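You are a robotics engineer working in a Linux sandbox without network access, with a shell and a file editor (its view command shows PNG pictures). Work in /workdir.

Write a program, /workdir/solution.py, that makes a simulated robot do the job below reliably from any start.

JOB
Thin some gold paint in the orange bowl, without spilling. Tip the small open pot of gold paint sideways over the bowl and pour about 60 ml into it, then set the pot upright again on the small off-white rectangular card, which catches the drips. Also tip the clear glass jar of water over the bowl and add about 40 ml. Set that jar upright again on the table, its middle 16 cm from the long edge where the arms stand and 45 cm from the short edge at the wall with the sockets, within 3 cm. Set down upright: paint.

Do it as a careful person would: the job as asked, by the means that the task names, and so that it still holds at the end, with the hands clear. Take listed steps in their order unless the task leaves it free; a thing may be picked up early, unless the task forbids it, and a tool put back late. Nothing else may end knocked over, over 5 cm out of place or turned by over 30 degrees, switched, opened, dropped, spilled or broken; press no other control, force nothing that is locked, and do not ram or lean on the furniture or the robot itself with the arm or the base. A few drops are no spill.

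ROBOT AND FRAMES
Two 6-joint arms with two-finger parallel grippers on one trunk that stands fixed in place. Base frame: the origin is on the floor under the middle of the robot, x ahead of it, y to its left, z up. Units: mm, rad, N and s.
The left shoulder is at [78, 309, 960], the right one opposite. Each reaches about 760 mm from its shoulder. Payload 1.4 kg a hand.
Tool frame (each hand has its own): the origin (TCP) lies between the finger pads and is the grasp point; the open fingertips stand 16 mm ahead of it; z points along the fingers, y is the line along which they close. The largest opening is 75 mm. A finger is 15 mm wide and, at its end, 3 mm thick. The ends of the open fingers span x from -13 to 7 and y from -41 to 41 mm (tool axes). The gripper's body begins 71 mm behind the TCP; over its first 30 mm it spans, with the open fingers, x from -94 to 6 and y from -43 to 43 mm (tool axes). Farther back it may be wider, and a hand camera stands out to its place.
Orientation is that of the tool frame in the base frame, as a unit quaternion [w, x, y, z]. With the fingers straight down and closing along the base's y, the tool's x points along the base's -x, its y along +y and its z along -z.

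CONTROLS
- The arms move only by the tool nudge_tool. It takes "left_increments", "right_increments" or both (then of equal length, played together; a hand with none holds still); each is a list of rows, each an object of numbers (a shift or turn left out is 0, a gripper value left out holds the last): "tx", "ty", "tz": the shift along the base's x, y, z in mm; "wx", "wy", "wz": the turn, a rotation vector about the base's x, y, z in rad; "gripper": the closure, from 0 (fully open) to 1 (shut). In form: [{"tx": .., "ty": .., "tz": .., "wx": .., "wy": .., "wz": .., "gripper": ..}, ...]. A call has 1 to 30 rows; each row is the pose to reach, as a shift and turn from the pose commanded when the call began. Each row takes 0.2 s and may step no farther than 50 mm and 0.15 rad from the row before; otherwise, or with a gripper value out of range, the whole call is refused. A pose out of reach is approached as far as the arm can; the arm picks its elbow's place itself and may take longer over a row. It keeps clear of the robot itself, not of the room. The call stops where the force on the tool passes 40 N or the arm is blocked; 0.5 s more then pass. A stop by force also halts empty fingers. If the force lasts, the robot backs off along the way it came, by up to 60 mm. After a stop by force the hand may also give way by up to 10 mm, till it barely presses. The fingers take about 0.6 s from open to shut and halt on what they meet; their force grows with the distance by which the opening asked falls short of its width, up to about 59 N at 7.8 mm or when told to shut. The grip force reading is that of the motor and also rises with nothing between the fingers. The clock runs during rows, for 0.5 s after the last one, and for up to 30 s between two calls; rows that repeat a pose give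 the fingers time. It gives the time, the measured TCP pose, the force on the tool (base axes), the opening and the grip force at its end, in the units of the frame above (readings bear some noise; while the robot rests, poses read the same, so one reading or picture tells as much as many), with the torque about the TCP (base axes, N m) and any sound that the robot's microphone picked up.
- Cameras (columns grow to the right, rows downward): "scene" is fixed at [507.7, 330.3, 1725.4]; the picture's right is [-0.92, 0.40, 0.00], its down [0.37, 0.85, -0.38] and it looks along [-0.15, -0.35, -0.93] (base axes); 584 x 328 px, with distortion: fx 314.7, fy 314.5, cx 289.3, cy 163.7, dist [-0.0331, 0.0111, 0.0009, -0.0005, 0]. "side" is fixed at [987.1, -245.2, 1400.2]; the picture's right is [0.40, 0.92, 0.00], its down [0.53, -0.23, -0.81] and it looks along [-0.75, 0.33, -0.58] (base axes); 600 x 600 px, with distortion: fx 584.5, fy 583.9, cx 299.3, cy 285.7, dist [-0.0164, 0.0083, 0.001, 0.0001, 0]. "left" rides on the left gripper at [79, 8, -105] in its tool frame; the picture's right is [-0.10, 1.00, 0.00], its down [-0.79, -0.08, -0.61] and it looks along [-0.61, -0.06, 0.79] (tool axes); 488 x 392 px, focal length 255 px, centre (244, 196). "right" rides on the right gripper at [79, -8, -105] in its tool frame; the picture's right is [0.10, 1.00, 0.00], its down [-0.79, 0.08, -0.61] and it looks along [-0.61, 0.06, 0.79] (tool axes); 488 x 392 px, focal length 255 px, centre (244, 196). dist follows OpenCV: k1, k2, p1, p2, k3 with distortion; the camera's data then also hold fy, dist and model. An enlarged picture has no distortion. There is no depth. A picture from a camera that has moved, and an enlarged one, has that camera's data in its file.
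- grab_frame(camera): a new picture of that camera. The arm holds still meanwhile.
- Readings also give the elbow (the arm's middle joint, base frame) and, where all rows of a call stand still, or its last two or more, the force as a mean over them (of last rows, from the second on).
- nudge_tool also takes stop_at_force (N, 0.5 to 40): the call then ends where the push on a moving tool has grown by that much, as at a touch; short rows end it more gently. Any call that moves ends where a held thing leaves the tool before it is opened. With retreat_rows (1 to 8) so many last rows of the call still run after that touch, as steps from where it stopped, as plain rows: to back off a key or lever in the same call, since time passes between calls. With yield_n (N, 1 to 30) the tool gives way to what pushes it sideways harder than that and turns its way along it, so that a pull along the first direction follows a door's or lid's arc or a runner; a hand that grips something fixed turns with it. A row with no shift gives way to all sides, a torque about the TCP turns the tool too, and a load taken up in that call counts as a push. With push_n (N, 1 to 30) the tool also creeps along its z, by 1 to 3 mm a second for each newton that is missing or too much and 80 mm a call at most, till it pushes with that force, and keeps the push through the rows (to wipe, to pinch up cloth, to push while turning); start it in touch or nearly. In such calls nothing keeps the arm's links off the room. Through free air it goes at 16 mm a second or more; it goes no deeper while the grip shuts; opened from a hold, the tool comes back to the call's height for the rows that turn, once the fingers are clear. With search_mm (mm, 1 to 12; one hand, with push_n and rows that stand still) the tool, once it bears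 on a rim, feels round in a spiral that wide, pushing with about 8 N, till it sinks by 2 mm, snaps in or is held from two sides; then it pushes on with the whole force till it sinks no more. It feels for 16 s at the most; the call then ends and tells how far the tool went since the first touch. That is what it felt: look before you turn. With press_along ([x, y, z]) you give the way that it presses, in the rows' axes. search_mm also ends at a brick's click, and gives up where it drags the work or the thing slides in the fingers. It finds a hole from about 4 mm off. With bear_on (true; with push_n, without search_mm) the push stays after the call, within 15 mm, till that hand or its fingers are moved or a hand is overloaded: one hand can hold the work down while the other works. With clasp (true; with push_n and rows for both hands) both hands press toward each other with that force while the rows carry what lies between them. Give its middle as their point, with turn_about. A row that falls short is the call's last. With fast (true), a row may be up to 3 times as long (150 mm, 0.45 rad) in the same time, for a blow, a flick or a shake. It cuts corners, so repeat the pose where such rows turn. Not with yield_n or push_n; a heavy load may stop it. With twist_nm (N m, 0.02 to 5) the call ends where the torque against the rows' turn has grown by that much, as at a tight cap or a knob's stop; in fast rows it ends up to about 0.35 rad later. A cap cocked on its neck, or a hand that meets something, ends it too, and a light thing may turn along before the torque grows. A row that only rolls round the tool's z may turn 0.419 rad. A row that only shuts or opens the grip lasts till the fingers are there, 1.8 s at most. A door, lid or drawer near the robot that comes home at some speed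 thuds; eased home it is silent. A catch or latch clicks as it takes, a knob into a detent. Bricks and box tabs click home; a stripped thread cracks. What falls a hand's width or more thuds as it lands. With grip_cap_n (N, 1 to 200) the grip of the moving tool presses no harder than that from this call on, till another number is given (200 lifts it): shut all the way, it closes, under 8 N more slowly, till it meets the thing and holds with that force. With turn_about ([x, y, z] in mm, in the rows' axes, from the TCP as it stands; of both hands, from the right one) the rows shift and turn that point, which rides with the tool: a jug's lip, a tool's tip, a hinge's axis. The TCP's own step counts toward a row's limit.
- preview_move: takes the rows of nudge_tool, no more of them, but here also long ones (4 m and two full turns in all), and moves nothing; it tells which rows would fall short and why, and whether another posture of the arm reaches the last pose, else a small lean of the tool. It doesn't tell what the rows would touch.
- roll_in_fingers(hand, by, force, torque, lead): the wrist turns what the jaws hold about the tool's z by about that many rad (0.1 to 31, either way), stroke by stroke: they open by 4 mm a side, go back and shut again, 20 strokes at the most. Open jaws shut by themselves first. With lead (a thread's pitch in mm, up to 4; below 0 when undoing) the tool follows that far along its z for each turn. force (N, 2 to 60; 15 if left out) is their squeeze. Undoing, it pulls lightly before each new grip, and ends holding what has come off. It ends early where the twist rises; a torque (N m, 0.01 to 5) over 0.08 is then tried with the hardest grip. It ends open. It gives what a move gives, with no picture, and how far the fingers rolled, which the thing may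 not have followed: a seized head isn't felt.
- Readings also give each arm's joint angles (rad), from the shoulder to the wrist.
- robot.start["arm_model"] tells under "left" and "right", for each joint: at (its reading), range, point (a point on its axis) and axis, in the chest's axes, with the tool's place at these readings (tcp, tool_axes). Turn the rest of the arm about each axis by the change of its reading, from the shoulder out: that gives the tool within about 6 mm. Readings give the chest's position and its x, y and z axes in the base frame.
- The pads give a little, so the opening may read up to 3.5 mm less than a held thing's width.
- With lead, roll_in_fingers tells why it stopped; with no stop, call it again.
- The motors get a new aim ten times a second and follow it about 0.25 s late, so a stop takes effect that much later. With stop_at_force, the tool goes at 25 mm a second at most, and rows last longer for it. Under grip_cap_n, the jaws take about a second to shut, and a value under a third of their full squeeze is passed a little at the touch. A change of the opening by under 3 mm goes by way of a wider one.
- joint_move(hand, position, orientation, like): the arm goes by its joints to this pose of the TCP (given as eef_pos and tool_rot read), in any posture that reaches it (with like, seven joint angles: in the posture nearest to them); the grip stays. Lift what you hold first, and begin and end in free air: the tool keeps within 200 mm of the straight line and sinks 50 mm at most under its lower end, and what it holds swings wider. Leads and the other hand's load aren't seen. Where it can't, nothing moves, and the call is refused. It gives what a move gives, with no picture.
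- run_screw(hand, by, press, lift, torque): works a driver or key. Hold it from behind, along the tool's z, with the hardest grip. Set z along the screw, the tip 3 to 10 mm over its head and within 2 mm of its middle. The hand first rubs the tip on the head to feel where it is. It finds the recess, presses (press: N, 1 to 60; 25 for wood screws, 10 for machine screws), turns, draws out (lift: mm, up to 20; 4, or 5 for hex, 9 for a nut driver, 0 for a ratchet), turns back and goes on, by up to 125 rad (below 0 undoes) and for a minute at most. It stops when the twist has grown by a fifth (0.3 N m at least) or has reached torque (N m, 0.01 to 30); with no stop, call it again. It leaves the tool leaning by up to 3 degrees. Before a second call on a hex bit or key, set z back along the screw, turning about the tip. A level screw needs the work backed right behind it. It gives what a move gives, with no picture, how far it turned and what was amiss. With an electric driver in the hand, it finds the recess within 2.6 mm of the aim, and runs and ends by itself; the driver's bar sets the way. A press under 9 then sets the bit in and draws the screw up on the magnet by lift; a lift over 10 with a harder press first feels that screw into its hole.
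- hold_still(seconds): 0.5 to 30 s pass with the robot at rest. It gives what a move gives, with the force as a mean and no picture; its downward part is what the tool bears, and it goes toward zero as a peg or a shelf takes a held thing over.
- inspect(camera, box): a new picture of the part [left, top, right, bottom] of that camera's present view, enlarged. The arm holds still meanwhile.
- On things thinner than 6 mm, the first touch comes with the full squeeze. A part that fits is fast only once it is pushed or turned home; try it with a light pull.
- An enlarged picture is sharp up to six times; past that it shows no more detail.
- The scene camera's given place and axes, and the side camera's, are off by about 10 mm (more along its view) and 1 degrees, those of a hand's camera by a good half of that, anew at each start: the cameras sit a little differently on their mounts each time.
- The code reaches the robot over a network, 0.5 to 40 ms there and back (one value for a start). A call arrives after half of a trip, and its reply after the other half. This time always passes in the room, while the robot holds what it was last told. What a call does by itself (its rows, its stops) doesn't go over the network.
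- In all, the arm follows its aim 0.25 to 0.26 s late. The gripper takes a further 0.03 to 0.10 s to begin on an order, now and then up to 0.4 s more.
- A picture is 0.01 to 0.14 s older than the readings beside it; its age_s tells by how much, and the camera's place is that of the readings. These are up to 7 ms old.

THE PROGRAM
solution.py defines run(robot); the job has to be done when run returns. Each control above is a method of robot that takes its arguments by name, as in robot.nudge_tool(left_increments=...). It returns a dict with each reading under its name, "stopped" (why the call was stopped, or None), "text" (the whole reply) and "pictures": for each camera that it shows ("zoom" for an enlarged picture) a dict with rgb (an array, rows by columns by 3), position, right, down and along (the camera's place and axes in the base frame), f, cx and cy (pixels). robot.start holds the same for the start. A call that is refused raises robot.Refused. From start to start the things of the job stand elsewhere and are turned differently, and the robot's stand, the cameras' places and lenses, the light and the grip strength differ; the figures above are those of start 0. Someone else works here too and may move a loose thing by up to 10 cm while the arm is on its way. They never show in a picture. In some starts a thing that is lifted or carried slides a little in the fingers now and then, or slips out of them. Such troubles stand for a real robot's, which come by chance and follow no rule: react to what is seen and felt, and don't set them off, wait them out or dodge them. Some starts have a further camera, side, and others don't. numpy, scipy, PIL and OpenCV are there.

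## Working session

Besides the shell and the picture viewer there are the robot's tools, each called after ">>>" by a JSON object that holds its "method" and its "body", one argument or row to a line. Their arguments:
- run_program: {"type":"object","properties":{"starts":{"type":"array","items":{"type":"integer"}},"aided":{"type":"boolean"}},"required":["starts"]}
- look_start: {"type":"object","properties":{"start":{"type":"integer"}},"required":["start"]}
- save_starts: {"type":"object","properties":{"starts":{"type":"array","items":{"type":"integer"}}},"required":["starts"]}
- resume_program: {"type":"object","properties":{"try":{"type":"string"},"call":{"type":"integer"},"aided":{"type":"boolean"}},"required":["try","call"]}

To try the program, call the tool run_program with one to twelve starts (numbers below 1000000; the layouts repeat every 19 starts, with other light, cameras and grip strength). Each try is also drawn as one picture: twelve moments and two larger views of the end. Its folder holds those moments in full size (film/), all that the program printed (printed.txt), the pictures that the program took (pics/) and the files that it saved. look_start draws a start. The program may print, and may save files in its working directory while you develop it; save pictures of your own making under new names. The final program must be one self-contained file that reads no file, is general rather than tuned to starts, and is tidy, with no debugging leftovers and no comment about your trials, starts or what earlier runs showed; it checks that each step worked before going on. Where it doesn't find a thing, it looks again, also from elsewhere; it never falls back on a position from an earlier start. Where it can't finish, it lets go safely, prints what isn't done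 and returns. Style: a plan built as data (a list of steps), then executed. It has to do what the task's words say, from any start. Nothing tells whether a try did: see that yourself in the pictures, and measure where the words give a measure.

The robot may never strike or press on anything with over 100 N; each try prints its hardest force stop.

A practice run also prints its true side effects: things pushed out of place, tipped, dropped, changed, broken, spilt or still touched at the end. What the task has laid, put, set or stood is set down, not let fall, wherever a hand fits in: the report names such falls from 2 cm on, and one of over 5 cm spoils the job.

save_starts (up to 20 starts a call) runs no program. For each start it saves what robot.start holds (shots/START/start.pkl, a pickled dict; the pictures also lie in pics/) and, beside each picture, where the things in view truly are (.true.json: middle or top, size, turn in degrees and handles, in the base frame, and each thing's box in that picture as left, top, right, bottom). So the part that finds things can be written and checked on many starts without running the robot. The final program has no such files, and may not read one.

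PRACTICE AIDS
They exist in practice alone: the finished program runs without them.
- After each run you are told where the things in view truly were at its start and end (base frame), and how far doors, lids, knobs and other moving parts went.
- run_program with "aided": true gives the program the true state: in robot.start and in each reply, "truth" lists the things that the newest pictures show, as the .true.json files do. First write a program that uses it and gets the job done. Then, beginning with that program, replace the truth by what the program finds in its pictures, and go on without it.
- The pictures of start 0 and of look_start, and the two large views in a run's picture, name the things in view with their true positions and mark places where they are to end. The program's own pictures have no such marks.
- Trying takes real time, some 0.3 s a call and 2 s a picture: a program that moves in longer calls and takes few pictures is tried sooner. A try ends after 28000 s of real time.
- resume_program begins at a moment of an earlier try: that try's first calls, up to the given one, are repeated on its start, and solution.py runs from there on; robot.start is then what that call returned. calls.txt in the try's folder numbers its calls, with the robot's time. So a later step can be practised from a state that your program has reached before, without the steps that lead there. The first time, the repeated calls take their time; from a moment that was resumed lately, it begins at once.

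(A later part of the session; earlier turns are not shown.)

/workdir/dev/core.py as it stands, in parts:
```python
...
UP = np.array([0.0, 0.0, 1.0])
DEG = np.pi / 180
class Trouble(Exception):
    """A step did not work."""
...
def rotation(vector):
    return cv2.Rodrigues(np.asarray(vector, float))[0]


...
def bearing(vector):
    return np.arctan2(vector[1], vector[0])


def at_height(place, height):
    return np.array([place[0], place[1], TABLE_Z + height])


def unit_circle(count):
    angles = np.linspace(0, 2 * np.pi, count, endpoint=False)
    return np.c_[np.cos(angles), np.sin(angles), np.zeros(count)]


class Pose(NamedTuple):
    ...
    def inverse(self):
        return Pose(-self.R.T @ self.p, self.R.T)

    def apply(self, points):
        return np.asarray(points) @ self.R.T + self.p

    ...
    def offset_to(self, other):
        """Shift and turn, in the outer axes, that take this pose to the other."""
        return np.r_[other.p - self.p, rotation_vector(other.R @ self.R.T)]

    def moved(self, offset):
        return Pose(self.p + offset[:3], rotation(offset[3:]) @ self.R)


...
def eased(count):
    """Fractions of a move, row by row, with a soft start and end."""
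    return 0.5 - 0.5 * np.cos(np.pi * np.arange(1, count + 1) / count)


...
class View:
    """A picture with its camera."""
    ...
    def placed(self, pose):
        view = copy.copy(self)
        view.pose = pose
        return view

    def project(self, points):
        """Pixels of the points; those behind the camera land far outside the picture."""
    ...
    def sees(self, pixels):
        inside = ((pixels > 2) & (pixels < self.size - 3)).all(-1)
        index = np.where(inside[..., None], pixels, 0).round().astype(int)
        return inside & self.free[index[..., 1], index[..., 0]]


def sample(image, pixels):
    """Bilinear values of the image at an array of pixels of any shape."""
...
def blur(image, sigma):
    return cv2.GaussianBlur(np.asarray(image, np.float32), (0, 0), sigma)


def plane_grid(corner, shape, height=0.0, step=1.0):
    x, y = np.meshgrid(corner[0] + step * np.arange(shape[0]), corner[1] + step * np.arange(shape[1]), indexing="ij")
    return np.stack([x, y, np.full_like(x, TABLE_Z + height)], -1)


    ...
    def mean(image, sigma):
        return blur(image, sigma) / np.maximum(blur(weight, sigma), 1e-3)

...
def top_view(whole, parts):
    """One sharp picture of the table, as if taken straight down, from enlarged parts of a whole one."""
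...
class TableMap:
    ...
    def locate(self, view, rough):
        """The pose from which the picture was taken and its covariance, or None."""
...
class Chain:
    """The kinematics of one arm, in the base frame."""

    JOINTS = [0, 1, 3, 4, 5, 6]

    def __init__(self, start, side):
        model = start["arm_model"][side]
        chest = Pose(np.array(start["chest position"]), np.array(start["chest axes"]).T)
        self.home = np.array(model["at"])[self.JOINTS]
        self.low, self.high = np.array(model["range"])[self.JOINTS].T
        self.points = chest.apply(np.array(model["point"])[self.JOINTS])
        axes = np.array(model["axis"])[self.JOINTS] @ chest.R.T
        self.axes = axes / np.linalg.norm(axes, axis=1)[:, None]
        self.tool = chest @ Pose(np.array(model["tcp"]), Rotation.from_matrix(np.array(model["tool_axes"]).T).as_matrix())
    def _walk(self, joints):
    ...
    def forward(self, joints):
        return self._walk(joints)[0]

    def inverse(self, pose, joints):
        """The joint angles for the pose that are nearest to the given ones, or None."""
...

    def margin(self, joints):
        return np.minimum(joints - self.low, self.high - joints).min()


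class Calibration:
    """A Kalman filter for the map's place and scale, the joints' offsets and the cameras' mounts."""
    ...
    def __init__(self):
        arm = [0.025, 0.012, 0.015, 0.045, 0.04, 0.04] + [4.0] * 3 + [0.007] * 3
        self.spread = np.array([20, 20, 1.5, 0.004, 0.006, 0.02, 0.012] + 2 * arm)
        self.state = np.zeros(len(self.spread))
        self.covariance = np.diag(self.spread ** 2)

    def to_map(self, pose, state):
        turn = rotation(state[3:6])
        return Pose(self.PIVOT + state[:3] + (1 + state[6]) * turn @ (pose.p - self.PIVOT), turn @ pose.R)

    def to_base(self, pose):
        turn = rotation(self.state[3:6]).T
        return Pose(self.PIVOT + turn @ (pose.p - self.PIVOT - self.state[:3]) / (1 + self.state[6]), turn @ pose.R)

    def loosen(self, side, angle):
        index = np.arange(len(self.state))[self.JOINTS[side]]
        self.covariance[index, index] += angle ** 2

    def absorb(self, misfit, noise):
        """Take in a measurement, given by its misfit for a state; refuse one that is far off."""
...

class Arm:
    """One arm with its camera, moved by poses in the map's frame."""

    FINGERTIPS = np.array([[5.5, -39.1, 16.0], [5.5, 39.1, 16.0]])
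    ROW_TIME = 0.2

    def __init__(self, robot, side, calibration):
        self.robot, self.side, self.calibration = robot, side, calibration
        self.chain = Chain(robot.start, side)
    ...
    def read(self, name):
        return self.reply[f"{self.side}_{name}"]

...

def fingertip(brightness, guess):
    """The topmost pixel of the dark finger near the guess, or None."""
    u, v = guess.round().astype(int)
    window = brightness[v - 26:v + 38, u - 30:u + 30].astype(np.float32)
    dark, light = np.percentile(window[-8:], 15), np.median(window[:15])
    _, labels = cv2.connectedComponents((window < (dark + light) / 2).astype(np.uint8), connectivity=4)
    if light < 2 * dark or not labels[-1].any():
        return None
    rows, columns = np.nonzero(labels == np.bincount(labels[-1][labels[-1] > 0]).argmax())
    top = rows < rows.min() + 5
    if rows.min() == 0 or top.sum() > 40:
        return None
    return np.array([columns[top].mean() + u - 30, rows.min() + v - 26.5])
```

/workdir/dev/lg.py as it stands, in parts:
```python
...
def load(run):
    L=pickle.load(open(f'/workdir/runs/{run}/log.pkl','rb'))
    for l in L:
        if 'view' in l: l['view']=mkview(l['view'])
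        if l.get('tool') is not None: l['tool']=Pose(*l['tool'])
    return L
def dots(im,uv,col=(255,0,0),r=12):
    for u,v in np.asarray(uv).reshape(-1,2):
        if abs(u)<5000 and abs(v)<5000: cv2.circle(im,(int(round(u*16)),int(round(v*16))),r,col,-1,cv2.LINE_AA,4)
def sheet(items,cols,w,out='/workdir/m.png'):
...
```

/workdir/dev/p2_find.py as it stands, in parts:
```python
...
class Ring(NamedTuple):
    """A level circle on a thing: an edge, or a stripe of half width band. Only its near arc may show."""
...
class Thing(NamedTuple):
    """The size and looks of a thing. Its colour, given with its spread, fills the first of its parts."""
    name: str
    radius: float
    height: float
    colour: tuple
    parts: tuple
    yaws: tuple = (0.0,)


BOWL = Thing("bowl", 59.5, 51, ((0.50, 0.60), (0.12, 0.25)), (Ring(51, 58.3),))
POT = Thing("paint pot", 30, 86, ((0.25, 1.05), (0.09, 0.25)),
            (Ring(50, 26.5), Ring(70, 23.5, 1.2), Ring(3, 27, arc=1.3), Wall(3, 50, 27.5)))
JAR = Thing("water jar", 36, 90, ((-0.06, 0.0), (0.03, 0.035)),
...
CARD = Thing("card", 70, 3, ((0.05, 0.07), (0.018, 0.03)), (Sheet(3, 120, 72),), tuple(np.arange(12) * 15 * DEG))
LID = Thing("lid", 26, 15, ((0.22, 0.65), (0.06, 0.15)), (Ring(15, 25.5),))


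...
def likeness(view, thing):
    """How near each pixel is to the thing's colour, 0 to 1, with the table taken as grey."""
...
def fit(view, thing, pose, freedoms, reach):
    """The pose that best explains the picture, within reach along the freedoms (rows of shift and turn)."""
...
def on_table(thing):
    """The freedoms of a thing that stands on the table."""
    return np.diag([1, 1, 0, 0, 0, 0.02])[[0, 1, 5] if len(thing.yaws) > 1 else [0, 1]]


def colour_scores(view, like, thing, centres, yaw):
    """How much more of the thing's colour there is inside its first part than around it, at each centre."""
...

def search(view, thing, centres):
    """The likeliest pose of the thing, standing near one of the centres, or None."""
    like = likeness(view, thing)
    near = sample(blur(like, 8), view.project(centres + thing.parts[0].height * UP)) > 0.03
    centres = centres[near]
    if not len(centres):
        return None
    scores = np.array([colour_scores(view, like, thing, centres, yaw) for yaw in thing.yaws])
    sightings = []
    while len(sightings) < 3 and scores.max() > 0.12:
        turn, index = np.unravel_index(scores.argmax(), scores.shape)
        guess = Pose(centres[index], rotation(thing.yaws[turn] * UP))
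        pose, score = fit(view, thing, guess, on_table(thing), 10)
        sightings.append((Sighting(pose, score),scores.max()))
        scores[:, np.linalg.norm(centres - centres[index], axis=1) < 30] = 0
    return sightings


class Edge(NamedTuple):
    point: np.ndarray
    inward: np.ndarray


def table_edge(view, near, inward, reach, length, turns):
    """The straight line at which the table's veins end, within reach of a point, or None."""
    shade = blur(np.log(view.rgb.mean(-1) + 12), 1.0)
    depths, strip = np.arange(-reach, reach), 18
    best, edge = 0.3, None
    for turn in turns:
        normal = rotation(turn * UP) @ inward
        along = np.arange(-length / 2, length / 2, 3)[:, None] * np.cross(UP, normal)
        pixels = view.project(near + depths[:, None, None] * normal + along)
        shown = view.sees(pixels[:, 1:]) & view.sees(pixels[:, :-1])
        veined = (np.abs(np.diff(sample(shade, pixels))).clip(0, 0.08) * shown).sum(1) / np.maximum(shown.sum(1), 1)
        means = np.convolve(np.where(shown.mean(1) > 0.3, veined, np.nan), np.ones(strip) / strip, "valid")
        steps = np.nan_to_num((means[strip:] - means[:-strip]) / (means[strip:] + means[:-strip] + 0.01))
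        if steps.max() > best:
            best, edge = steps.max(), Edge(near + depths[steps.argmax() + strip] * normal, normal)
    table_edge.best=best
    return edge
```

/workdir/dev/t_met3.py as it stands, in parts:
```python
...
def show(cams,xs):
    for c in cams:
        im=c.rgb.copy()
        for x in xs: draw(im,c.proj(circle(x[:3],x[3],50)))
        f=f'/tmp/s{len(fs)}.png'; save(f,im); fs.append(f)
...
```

```bash
cd /workdir/dev; cat > t_e2.py <<'E'
from lg import *
np.set_printoptions(precision=0,suppress=True,linewidth=200)
for s in (20,22,23):
    L=load(f'008_start{s}'); top=top_view(L[0]['view'],[l['view'] for l in L if l['tag']=='tile'])
    shade=blur(np.log(top.rgb.mean(-1)+12),1.0)
    d=np.abs(shade[:300,353:1253]-shade[:300,350:1250]).clip(0,0.08)
    print(s,1000*d.mean(1)[::8]); print('  med',1000*np.median(d,1)[::8])
    v=L[-1]['view']; shade=blur(np.log(v.rgb.mean(-1)+12),1.0); px=v.project(plane_grid((390,-850),(60,120),step=3)); g=sample(shade,px); d=np.abs(np.diff(g,axis=0)).clip(0,.08); print('  hand',1000*np.median(d,0)[::3])
E
python3 t_e2.py
```

```text
20 [16. 17. 19. 22. 22. 22. 20. 18. 22. 25. 26. 21. 18. 14. 14. 14. 14. 18. 25. 29. 25. 27. 27. 30. 27. 28. 28. 27. 24. 23. 22. 25. 27. 26. 26. 31. 33. 35.]
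  med [ 8.  9.  9. 10.  9. 10.  9.  8. 10.  9. 10.  8.  7.  6.  6.  6.  6.  8. 13. 17. 13. 13. 16. 16. 13. 16. 15. 13. 11.  9. 10. 11. 14. 16. 16. 24. 25. 25.]
  hand [ 7.  7.  6.  6.  7.  8.  8.  8.  8.  9.  9.  9. 10. 10.  9.  8.  7.  6.  5.  5.  4.  4.  5.  9. 26. 20. 20. 10.  9. 13. 14. 19. 14.  8.  7.  5.  3.  4.  6. 11.]
22 [22. 25. 24. 23. 22. 22. 24. 24. 21. 20. 18. 20. 28. 29. 28. 29. 32. 30. 31. 31. 30. 30. 26. 24. 26. 25. 26. 23. 35. 35. 39. 40. 38. 34. 33. 29. 29. 27.]
  med [11. 13. 11. 12. 11. 11. 11. 11. 10. 10.  9. 12. 17. 16. 16. 16. 19. 16. 20. 19. 18. 15. 12. 11. 12. 12. 11. 12. 27. 28. 31. 34. 32. 26. 23. 18. 18. 16.]
  hand [ 6.  6.  6.  6.  6.  8.  9.  8.  7.  9. 10. 12. 14. 23. 22. 16. 12.  9. 12. 14. 20. 16. 17.  7.  6.  4.  5.  7.  9. 20. 23. 18. 22. 22. 15. 11. 15. 19. 15.  8.]
23 [16. 18. 15. 15. 17. 18. 20. 17. 19. 19. 20. 25. 23. 22. 25. 22. 24. 22. 25. 28. 26. 28. 29. 34. 34. 33. 33. 31. 30. 29. 28. 29. 27. 27. 27. 31. 32. 35.]
  med [ 7.  6.  6.  6.  6.  7.  7.  6.  7.  7.  8. 12. 10. 10. 10. 10. 10.  9. 17. 16. 14. 16. 18. 22. 23. 22. 22. 19. 19. 19. 15. 19. 15. 15. 17. 22. 24. 27.]
  hand [ 6.  8.  8.  8.  8.  8.  9. 10. 11. 10. 11. 14. 19. 25. 22. 19. 13. 10. 15. 19. 13. 15.  9.  8.  8.  3.  4.  5.  9.  9. 16. 20. 30. 21. 31. 20. 22. 23. 28. 18.]
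```

```bash
cd /workdir/dev; python3 - <<'E'
s=open('p2_find.py').read()
s=s[:s.index("def table_edge")]+'''def table_edge(view, near, inward, reach, length, turns):
    """The straight line at which the table's veins end, within reach of a point, or None."""
    shade = blur(np.log(view.rgb.mean(-1) + 12), 1.0)
    depths, strip = np.arange(-reach, reach), 30
    best, edge = 0.1, None
    for turn in turns:
        normal = rotation(turn * UP) @ inward
        along = np.arange(-length / 2, length / 2, 2)[:, None] * np.cross(UP, normal)
        pixels = view.project(near + depths[:, None, None] * normal + along)
        grey, shown = sample(shade, pixels), view.sees(pixels)
        count = np.where(shown.mean(1) > 0.3, shown.sum(1), np.nan)
        veined = ((cv2.morphologyEx(grey, cv2.MORPH_BLACKHAT, np.ones((1, 7))) > 0.07) * shown).sum(1) / count
        step = np.abs(cv2.blur(np.roll(grey, 2, 0) - np.roll(grey, -2, 0), (15, 1)))
        straight = (step / (step + 0.05) * shown).sum(1) / count
        means = np.convolve(veined, np.ones(strip) / strip, "valid")
        inner, outer = means[strip:-1], means[:-strip - 1]
        scores = np.nan_to_num(straight[strip:-strip] * (inner - outer) / (inner + outer + 0.03))
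        if scores.max() > best:
            best, edge = scores.max(), Edge(near + depths[scores.argmax() + strip] * normal, normal)
    table_edge.best=best
    return edge
'''
open('p2_find.py','w').write(s)
E
cat p1_geometry.py p2_find.py p3_arm.py > core.py; python3 t_edge.py
```

```text
20 long -0.3 0.2 0.26 short (9.5, 0.64) (-38.1, 0.16) (16.6, 0.33) (3.4, 0.44)
21 long 0.4 -0.5 0.35 short (3.8, 0.42) (-10.9, 0.34) (0.9, 0.4) (-1.1, 0.44)
22 long -0.8 -0.3 0.31 short (-4.4, 0.59) (1.7, 0.3) (-7.4, 0.46) (-32.7, 0.27)
23 long 3.6 -0.0 0.11 short (-3.6, 0.62) (-2.6, 0.32) (-8.5, 0.39) (0.4, 0.19)
24 long 0.6 -0.2 0.18 short (-4.1, 0.73) (1.9, 0.27) (-6.1, 0.4) (-10.1, 0.43)
25 long -0.1 -0.4 0.13 short (60.6, 0.13) (-18.0, 0.37) (-6.9, 0.46) (-11.0, 0.51)Traceback (most recent call last):
  File "/workdir/dev/t_edge.py", line 16, in <module>
    inw=np.cross(UP,e.inward)
                    ^^^^^^^^
AttributeError: 'NoneType' object has no attribute 'inward'
```

```bash
cd /workdir/dev; cat > t_e2.py <<'E'
from lg import *
ims=[]
for s in (23,25,26,28,31):
    L=load(f'008_start{s}'); top=top_view(L[0]['view'],[l['view'] for l in L if l['tag']=='tile'])
    shade=blur(np.log(top.rgb.mean(-1)+12),1.0)
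    bh=cv2.morphologyEx(shade,cv2.MORPH_BLACKHAT,np.ones((1,15)))
    ims.append((s,top.rgb[:260,100:1400].copy())); ims.append(('',(bh[:260,100:1400]*1200).clip(0,255).astype(np.uint8)))
sheet(ims,2,800)
E
python3 t_e2.py
```

```text
(no output)
```

View /workdir/m.png

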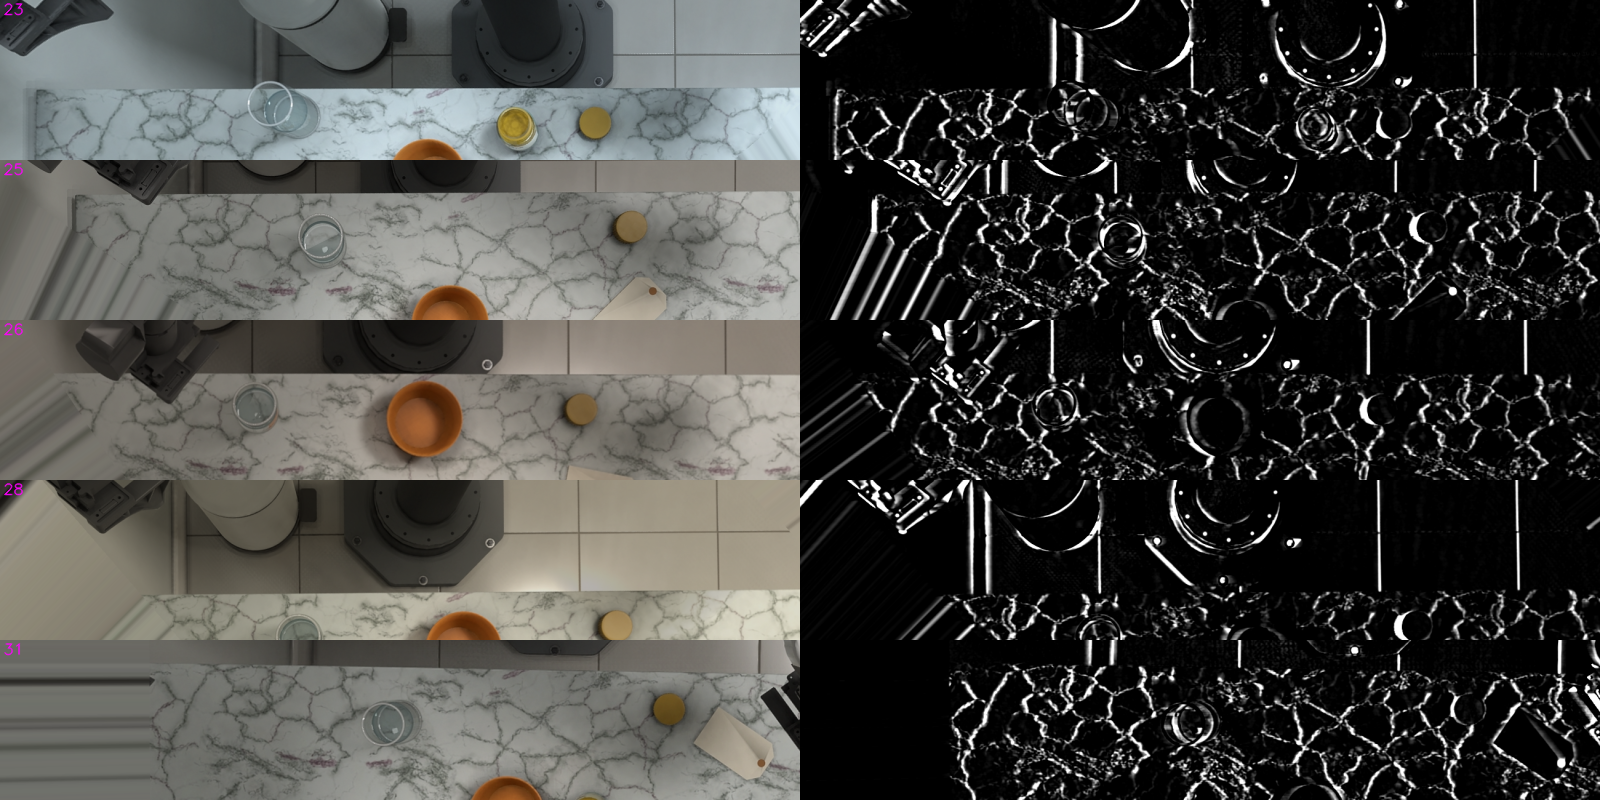

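```bash
cd /workdir/dev; python3 - <<'E'
s=open('p2_find.py').read()
s=s.replace("straight[strip:-strip] * (inner - outer) / (inner + outer + 0.03)","straight[strip:-strip] * inner / (inner + outer + 0.05)").replace("best, edge = 0.1, None","best, edge = 0.22, None")
open('p2_find.py','w').write(s)
s=open('t_edge.py').read()
s=s.replace("        inw=np.cross(UP,e.inward)\n","        inw=np.cross(UP,e.inward)\n        if v is not top: v.free=cv2.erode((v.rgb.max(-1)>70).astype(np.uint8),np.ones((9,9)))>0\n")
open('t_edge.py','w').write(s)
E
cat p1_geometry.py p2_find.py p3_arm.py > core.py; python3 t_edge.py
```

```text
20 long -0.3 0.2 0.4 short (9.5, 0.58) (9.5, 0.28) (20.6, 0.31) (3.4, 0.38)
21 long 0.4 -0.5 0.46 short (2.9, 0.45) (8.8, 0.34) (9.7, 0.36) (-1.1, 0.38)
22 long -0.8 -0.3 0.46 short (-4.4, 0.54) (1.7, 0.34) (0.6, 0.37) (-11.5, 0.34)
23 long 3.6 -0.0 0.38 short (-3.6, 0.56) (5.3, 0.27) None (-13.5, 0.23)
24 long 0.6 -0.2 0.4 short (-4.1, 0.65) (-4.1, 0.36) (2.9, 0.32) (-9.1, 0.37)
25 long -1.1 -0.4 0.37 short None (0.1, 0.39) (0.1, 0.37) (-11.0, 0.44)
26 long 2.3 0.1 0.36 short None (5.1, 0.28) (3.1, 0.41) (-10.0, 0.31)
27 long 0.5 -0.0 0.45 short (1.2, 0.46) (3.1, 0.34) (64.7, 0.23) (-8.8, 0.33)
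28 long 2.0 0.0 0.4 short None (-3.1, 0.26) (-7.2, 0.25) (-10.2, 0.35)
29 long 0.1 -0.0 0.41 short None (0.4, 0.39) None (2.4, 0.27)
30 long -0.9 -0.3 0.5 short (-1.3, 0.38) (-0.3, 0.35) (-10.2, 0.3) (-13.1, 0.33)
31 long 1.9 0.1 0.41 short None (8.2, 0.54) (-0.8, 0.36) (4.2, 0.44)
(170, 168) [  6.  -42.   21.4] [-15.  -56.2  57.5]
(318, 157) [ 6.  41.9 19.5] [-15.   51.8  55.1]
(37, 300) [  6.  -69.3 -58.4] [-15.  -91.4 -45.1]
(483, 318) [  6.   64.5 -71.1] [-15.   80.8 -61.5]
(175, 345) [  6.  -18.5 -74.5] [-15.  -25.9 -65.8]
(325, 305) [  6.   24.5 -65.3] [-15.   29.3 -54. ]
(100, 365) [  6.  -38.  -78.6] [-15.  -51.  -71.2]
(430, 365) [  6.   45.1 -81.5] [-15.   55.9 -74.8]
(252, 308) [  6.    3.  -65.1] [-15.    1.7 -53.7]
(390, 305) [  6.   42.6 -66.3] [-15.   52.6 -55.3]
[255, 255, 255, 255, 255, 255, 255, 255, 255, 255, 255, 255, 255, 255, 255, 255, 255, 255, 255, 255, 255, 255, 255, 255, 255, 255, 255, 255, 255, 255, 255, 255, 255, 255, 255, 255, 255, 255]
{(328, 584, 3), (392, 488, 3)}
```

```bash
cd /workdir/dev; cat > t_lens.py <<'E'
from lg import *
np.set_printoptions(precision=2,suppress=True,linewidth=200)
for i in (0,1,2,3,19,20,21,22,25,26,28,31,37):
    st=pickle.load(open(f'../shots/{i}/start.pkl','rb')); o=[]
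    for s in ('left','right'):
        v=View(st['pictures'][s]); w,x,y,z=st[s+'_tool_rot']; tool=Pose(np.array(st[s+'_eef_pos']),Rotation.from_quat([x,y,z,w]).as_matrix())
        l=tool.inverse()@v.pose; o+=[round(v.f),l.p.round(),l.R[:,2]]
    print(i,*o, 'side' in st['pictures'])
ims=[(i,pickle.load(open(f'../shots/{i}/start.pkl','rb'))['pictures']['right']['rgb'].copy()) for i in (0,1,20,22,25,31)]
sheet(ims,3,400)
E
python3 t_lens.py
```

```text
0 255 [  79.    8. -105.] [-0.61 -0.06  0.79] 255 [  79.   -8. -104.] [-0.61  0.06  0.79] True
1 255 [  79.    7. -104.] [-0.61 -0.06  0.79] 255 [  79.   -7. -104.] [-0.61  0.06  0.79] True
2 255 [  79.    8. -104.] [-0.61 -0.06  0.79] 255 [  80.   -8. -104.] [-0.61  0.06  0.79] True
3 255 [  80.    8. -104.] [-0.61 -0.06  0.79] 255 [  79.   -8. -104.] [-0.61  0.06  0.79] True
19 255 [  78.    8. -105.] [-0.61 -0.06  0.79] 255 [  79.   -7. -105.] [-0.61  0.06  0.79] True
20 255 [  79.    7. -105.] [-0.61 -0.06  0.79] 255 [  79.   -7. -104.] [-0.61  0.06  0.79] True
21 255 [  78.    8. -105.] [-0.61 -0.06  0.79] 255 [  80.   -7. -104.] [-0.61  0.06  0.79] True
22 255 [  79.    8. -104.] [-0.61 -0.06  0.79] 255 [  80.   -8. -104.] [-0.61  0.06  0.79] True
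25 255 [  79.    7. -105.] [-0.61 -0.06  0.79] 255 [  78.   -8. -104.] [-0.61  0.06  0.79] True
26 255 [  79.    7. -104.] [-0.61 -0.06  0.79] 255 [  79.   -8. -104.] [-0.61  0.06  0.79] True
28 255 [  79.    8. -104.] [-0.61 -0.06  0.79] 255 [  80.   -7. -104.] [-0.61  0.06  0.79] True
31 255 [  79.    7. -104.] [-0.61 -0.06  0.79] 255 [  79.   -7. -104.] [-0.61  0.06  0.79] True
37 255 [  79.    8. -104.] [-0.61 -0.06  0.79] 255 [  80.   -8. -104.] [-0.61  0.06  0.79] True
```

View /workdir/m.png

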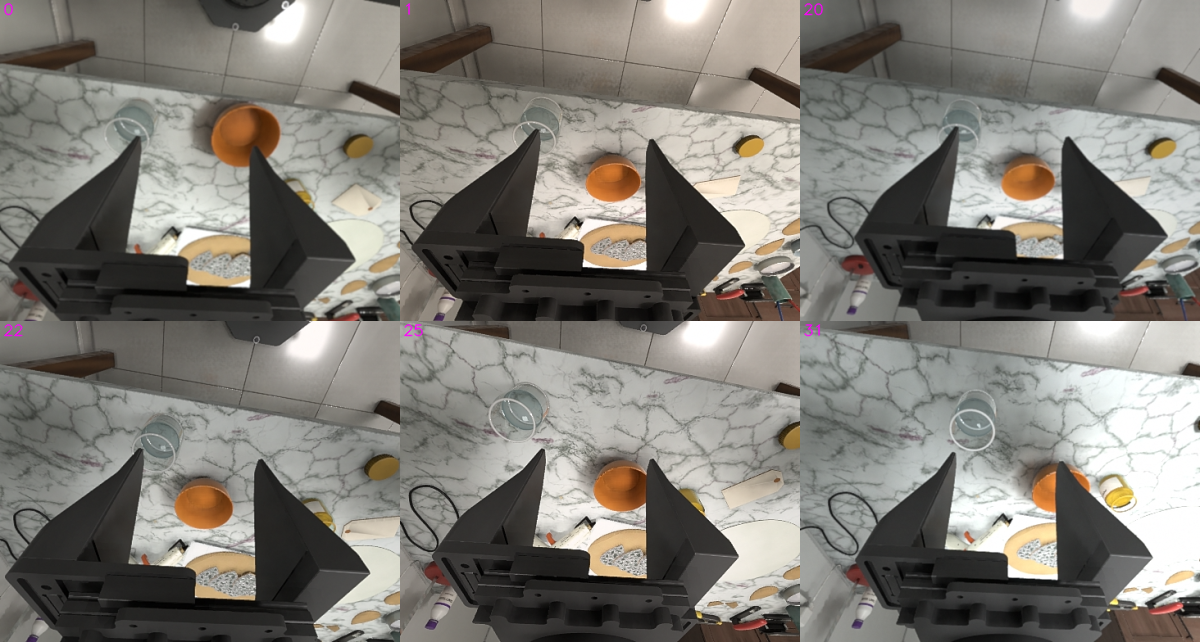

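```bash
cd /workdir/dev; python3 - <<'E'
s=open('p2_find.py').read()
s=s.replace('LID = Thing("lid", 26, 15, ((0.22, 0.65), (0.06, 0.15)), (Ring(15, 25.5),))\n','').replace("    table_edge.best=best\n","")
a=s.index("def search("); b=s.index("class Edge")
s=s[:a]+'''def search(view, thing, centres):
    """The likeliest pose of the thing, standing near one of the centres, or None."""
    like = likeness(view, thing)
    centres = centres[sample(blur(like, 8), view.project(centres + thing.parts[0].height * UP)) > 0.03]
    if not len(centres):
        return None
    scores = np.array([colour_scores(view, like, thing, centres, yaw) for yaw in thing.yaws])
    best, found = 0.17, None
    for _ in range(3):
        turn, index = np.unravel_index(scores.argmax(), scores.shape)
        if scores[turn, index] < 0.2:
            break
        sighting = fit(view, thing, Pose(centres[index], rotation(thing.yaws[turn] * UP)), on_table(thing), 10)
        if sighting.score > 0.4 and sighting.score * scores[turn, index] > best:
            best, found = sighting.score * scores[turn, index], sighting.pose
        scores[:, np.linalg.norm(centres - centres[index], axis=1) < 30] = 0
    return found


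'''+s[b:]
open('p2_find.py','w').write(s)

s=open('p3_arm.py').read()
s=s.replace('''    JOINTS = [0, 1, 3, 4, 5, 6]
''','''    JOINTS = [0, 1, 3, 4, 5, 6]
    STIFFNESS = np.array([80e3, 80e3, 80e3, 20e3, 20e3, 20e3])
''')
s=s.replace('''    def margin(self, joints):''','''    def sag(self, joints, weight):
        """How far the soft joints give under a weight in the hand."""
        pose, points, axes = self._walk(joints)
        return -weight * np.cross(axes, pose.p - points)[:, 2] / self.STIFFNESS

    def margin(self, joints):''')
s=s.replace("[4.0] * 3 + [0.007] * 3","[7.0, 4.0, 7.0] + [0.007] * 3")
a=s.index("class Arm:"); b=s.index("def fingertip(")
s=s[:a]+'''class Load(NamedTuple):
    """A thing in the hand, with its pose in the tool's frame."""
    thing: Thing
    pose: Pose


class Arm:
    """One arm with its camera, moved by poses in the map's frame."""

    FINGERTIPS = np.array([[5.5, -39.1, 16.0], [5.5, 39.1, 16.0]])
    FINGER = np.array([[7, -1, 19], [7, 6, 19], [-12, -1, 17], [7, 35, -58], [7, 35, -80], [-55, -2, -60.0]])
    RAIL = np.array([[7, -75, -59], [7, 75, -59], [20, -75, -100], [20, 75, -100.0]])
    ROW_TIME = 0.2

    def __init__(self, robot, side, calibration):
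        self.robot, self.side, self.calibration = robot, side, calibration
        self.chain = Chain(robot.start, side)
        self.foot = at_height(self.chain.points[0], 0)
        self.reply = robot.start
        self.aim = self._read_pose()
        self.target = self.joints
        self.trim = np.zeros(6)
        self.weight = 0.0
        self.load = None
        self.first_view = View(robot.start["pictures"][side])
        self.lens = self.aim.inverse() @ self.first_view.pose
        self.backdrop = self.first_view.rgb.max(-1)
        self.placed_views = 0
        self.knows_fingertips = self._find_fingertips()

    def read(self, name):
        return self.reply[f"{self.side}_{name}"]

    def _read_pose(self):
        w, x, y, z = self.read("tool_rot")
        return Pose(np.array(self.read("eef_pos")), Rotation.from_quat([x, y, z, w]).as_matrix())

    @property
    def joints(self):
        return np.array(self.read("joint angles"))[Chain.JOINTS]

    @property
    def joint_offsets(self):
        return self.calibration.state[Calibration.JOINTS[self.side]]

    def _true(self, pose, state):
        bent = self.chain.forward(self.joints + state[Calibration.JOINTS[self.side]])
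        return self.calibration.to_map(bent @ self.chain.forward(self.joints).inverse() @ pose, state)

    def _mount_error(self, state):
        error = state[Calibration.MOUNT[self.side]]
        return Pose(error[:3], rotation(error[3:]))

    @property
    def pose(self):
        return self._true(self._read_pose(), self.calibration.state)

    @property
    def mount(self):
        return self.lens @ self._mount_error(self.calibration.state)

    def grips(self, thing):
        return abs(self.read("finger_gap") - 2 * thing.radius + 2) < 6 and self.read("grasp_force") > 15

    def solve(self, poses):
        """The joint readings that go with a run of poses, or None if one is out of reach."""
        joints, path = self.joints + self.joint_offsets, []
        for pose in poses:
            joints = self.chain.inverse(self.calibration.to_base(pose), joints)
            if joints is None:
                return None
            path.append(joints - self.joint_offsets)
        return path

    def _aim(self, joints, weight):
        return self.chain.forward(joints + self.trim - self.chain.sag(joints, weight))

    def _nudge(self, aims, **extra):
        names = ("tx", "ty", "tz", "wx", "wy", "wz")
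        rows = [dict(zip(names, map(float, self.aim.offset_to(aim))), **extra) for aim in aims]
        self.reply = self.robot.nudge_tool(**{f"{self.side}_increments": rows})
        self.aim = aims[-1]
        if self.reply["stopped"] or "out of reach" in self.reply["text"]:
            self.target = self.joints
            self.aim = self._aim(self.target, self.weight)
            raise Trouble(f"the {self.side} arm stopped short: {self.reply['stopped'] or 'out of reach'}")

    def follow_joints(self, path, weight=None):
        """Run through joint readings, one a row, while the weight allowed for passes to a new one."""
        weights = np.linspace(self.weight, self.weight if weight is None else weight, len(path) + 1)[1:]
        aims = [self._aim(joints, borne) for joints, borne in zip(path, weights)]
        self.target, self.weight = path[-1], weights[-1]
        for first in range(0, len(aims), 30):
            self._nudge(aims[first:first + 30])

    def follow(self, poses, weight=None):
        path = self.solve(poses)
        if path is None:
            raise Trouble(f"the {self.side} arm cannot reach a pose")
        self.follow_joints(path + path[-1:], weight)

    def between(self, start, goal, speed=130.0, spin=0.4):
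        """Rows from one pose to another, swinging about the arm's foot."""
        swing = bearing(goal.p - self.foot) - bearing(start.p - self.foot)

        def swung(pose, angle):
            turn = rotation(angle * UP)
            return Pose(self.foot + turn @ (pose.p - self.foot), turn @ pose.R)

        offset, whole = start.offset_to(swung(goal, -swing)), start.offset_to(goal)
        seconds = max(np.linalg.norm(whole[:3]) / speed, np.linalg.norm(whole[3:]) / spin, 0.4)
        return [swung(start.moved(offset * part), swing * part) for part in eased(int(np.ceil(seconds / self.ROW_TIME)))]

    def go(self, goal, speed=130.0):
        self.follow(self.between(self.pose, goal, speed))

    def make_up_lag(self, share):
        """Lead the coming moves by a share of what the joints lag behind now."""
        self.trim = np.clip(self.trim + share * (self.target - self.joints), -2.5 * DEG, 2.5 * DEG)

    def bear(self, weight):
        self.follow_joints([self.target] * 4, weight)

    def grip(self, closure):
        self._nudge([self.aim] * 3, gripper=closure)

    def wait(self, seconds):
        self.reply = self.robot.hold_still(seconds=seconds)

    def _hidden(self, hulls):
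        """The pixels that these hulls, given in the tool's frame, cover in the hand's picture."""
        view = self.first_view.placed(self.mount)
        hidden = np.zeros(view.free.shape, np.uint8)
        for hull in hulls:
            cv2.fillConvexPoly(hidden, cv2.convexHull(view.project(hull).round().astype(np.int32)), 1)
        return hidden > 0

    def past_load(self, view):
        """The view without what the held thing hides."""
        if self.load is None:
            return view
        view = view.placed(view.pose)
        view.free = view.free & ~self._hidden([self.load.pose.apply(self.load.thing.hull(2))])
        return view

    def look(self, table):
        """A picture from the hand, placed on the map; it also refines the calibration."""
        raw = View(self.robot.grab_frame(camera=self.side)["pictures"][self.side])
        if not self.knows_fingertips and self.read("finger_gap") > 74:
            self.backdrop = np.maximum(self.backdrop, raw.rgb.max(-1))
            self.knows_fingertips = self._find_fingertips()
        finger = self.FINGER + [0, self.read("finger_gap") / 2, 0]
        raw.free = ~self._hidden([finger, finger * [1, -1, 1], self.RAIL])

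        def expected(state):
            return self._true(raw.pose @ self._mount_error(state), state)

        self.calibration.loosen(self.side, 0.1 * DEG)
        for rough in (False, True)[self.placed_views < 2:]:
            found = table.locate(self.past_load(raw).placed(expected(self.calibration.state)), rough)
            if found is not None:
                pose, covariance = found
                noise = 2 * covariance + np.diag([0.6] * 3 + [0.15 * DEG] * 3) ** 2
                if self.calibration.absorb(lambda state: expected(state).offset_to(pose), noise):
                    self.placed_views += 1
                    break
        return raw.placed(expected(self.calibration.state))

    def _find_fingertips(self):
        """Fix the camera's mount from where the open fingertips show."""

        def expected(state):
            return self.first_view.placed(self.lens @ self._mount_error(state)).project(self.FINGERTIPS)

        tips = [fingertip(self.backdrop, guess) for guess in expected(self.calibration.state)]
        if any(tip is None for tip in tips):
            return False
        return self.calibration.absorb(lambda state: (expected(state) - tips).ravel(), np.diag([0.7, 1.2] * 2) ** 2)


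'''+s[b:]
open('p3_arm.py','w').write(s)
s=open('p2_find.py').read()
s=s.replace('''    yaws: tuple = (0.0,)
''','''    yaws: tuple = (0.0,)

    def hull(self, margin=0.0):
        rim = (self.radius + margin) * unit_circle(12)
        return np.vstack([rim + height * UP for height in (-margin, self.height / 2, self.height + margin)])
''')
open('p2_find.py','w').write(s)
E
cat p1_geometry.py p2_find.py p3_arm.py > core.py
cat > t_tips.py <<'E'
from lg import *
np.set_printoptions(precision=1,suppress=True,linewidth=200)
class R: pass
ims=[]; M=[]; miss=[]
for i in range(38):
    r=R(); r.start=pickle.load(open(f'../shots/{i}/start.pkl','rb')); cal=Calibration()
    for s in ('left','right'):
        a=Arm(r,s,cal)
        if a.knows_fingertips: M.append(cal.state[Calibration.MOUNT[s]]*[1,1,1,57,57,57])
        else: miss.append((i,s))
        if i in (0,22,25) or (not a.knows_fingertips and len(ims)<12):
            f=a.FINGER+[0,37.5,0]; h=a._hidden([f,f*[1,-1,1],a.RAIL]); im=a.first_view.rgb.copy(); im[h]=im[h]//2+np.uint8([0,70,0]); dots(im,a.first_view.placed(a.mount).project(a.FINGERTIPS),r=20); ims.append((f'{i} {a.knows_fingertips}',im))
M=np.array(M); print(len(M),M.mean(0),M.std(0),np.abs(M).max(0),miss); sheet(ims[:12],4,380)
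E
python3 t_tips.py
```

```text
61 [-1.1  0.6  0.9 -0.  -0.  -0. ] [3.4 2.7 7.3 0.1 0.  0.1] [10.6  7.6 19.1  0.2  0.1  0.3] [(0, 'right'), (1, 'right'), (2, 'right'), (9, 'right'), (10, 'right'), (13, 'right'), (14, 'left'), (14, 'right'), (18, 'left'), (18, 'right'), (24, 'left'), (29, 'right'), (31, 'right'), (37, 'left'), (37, 'right')]
```

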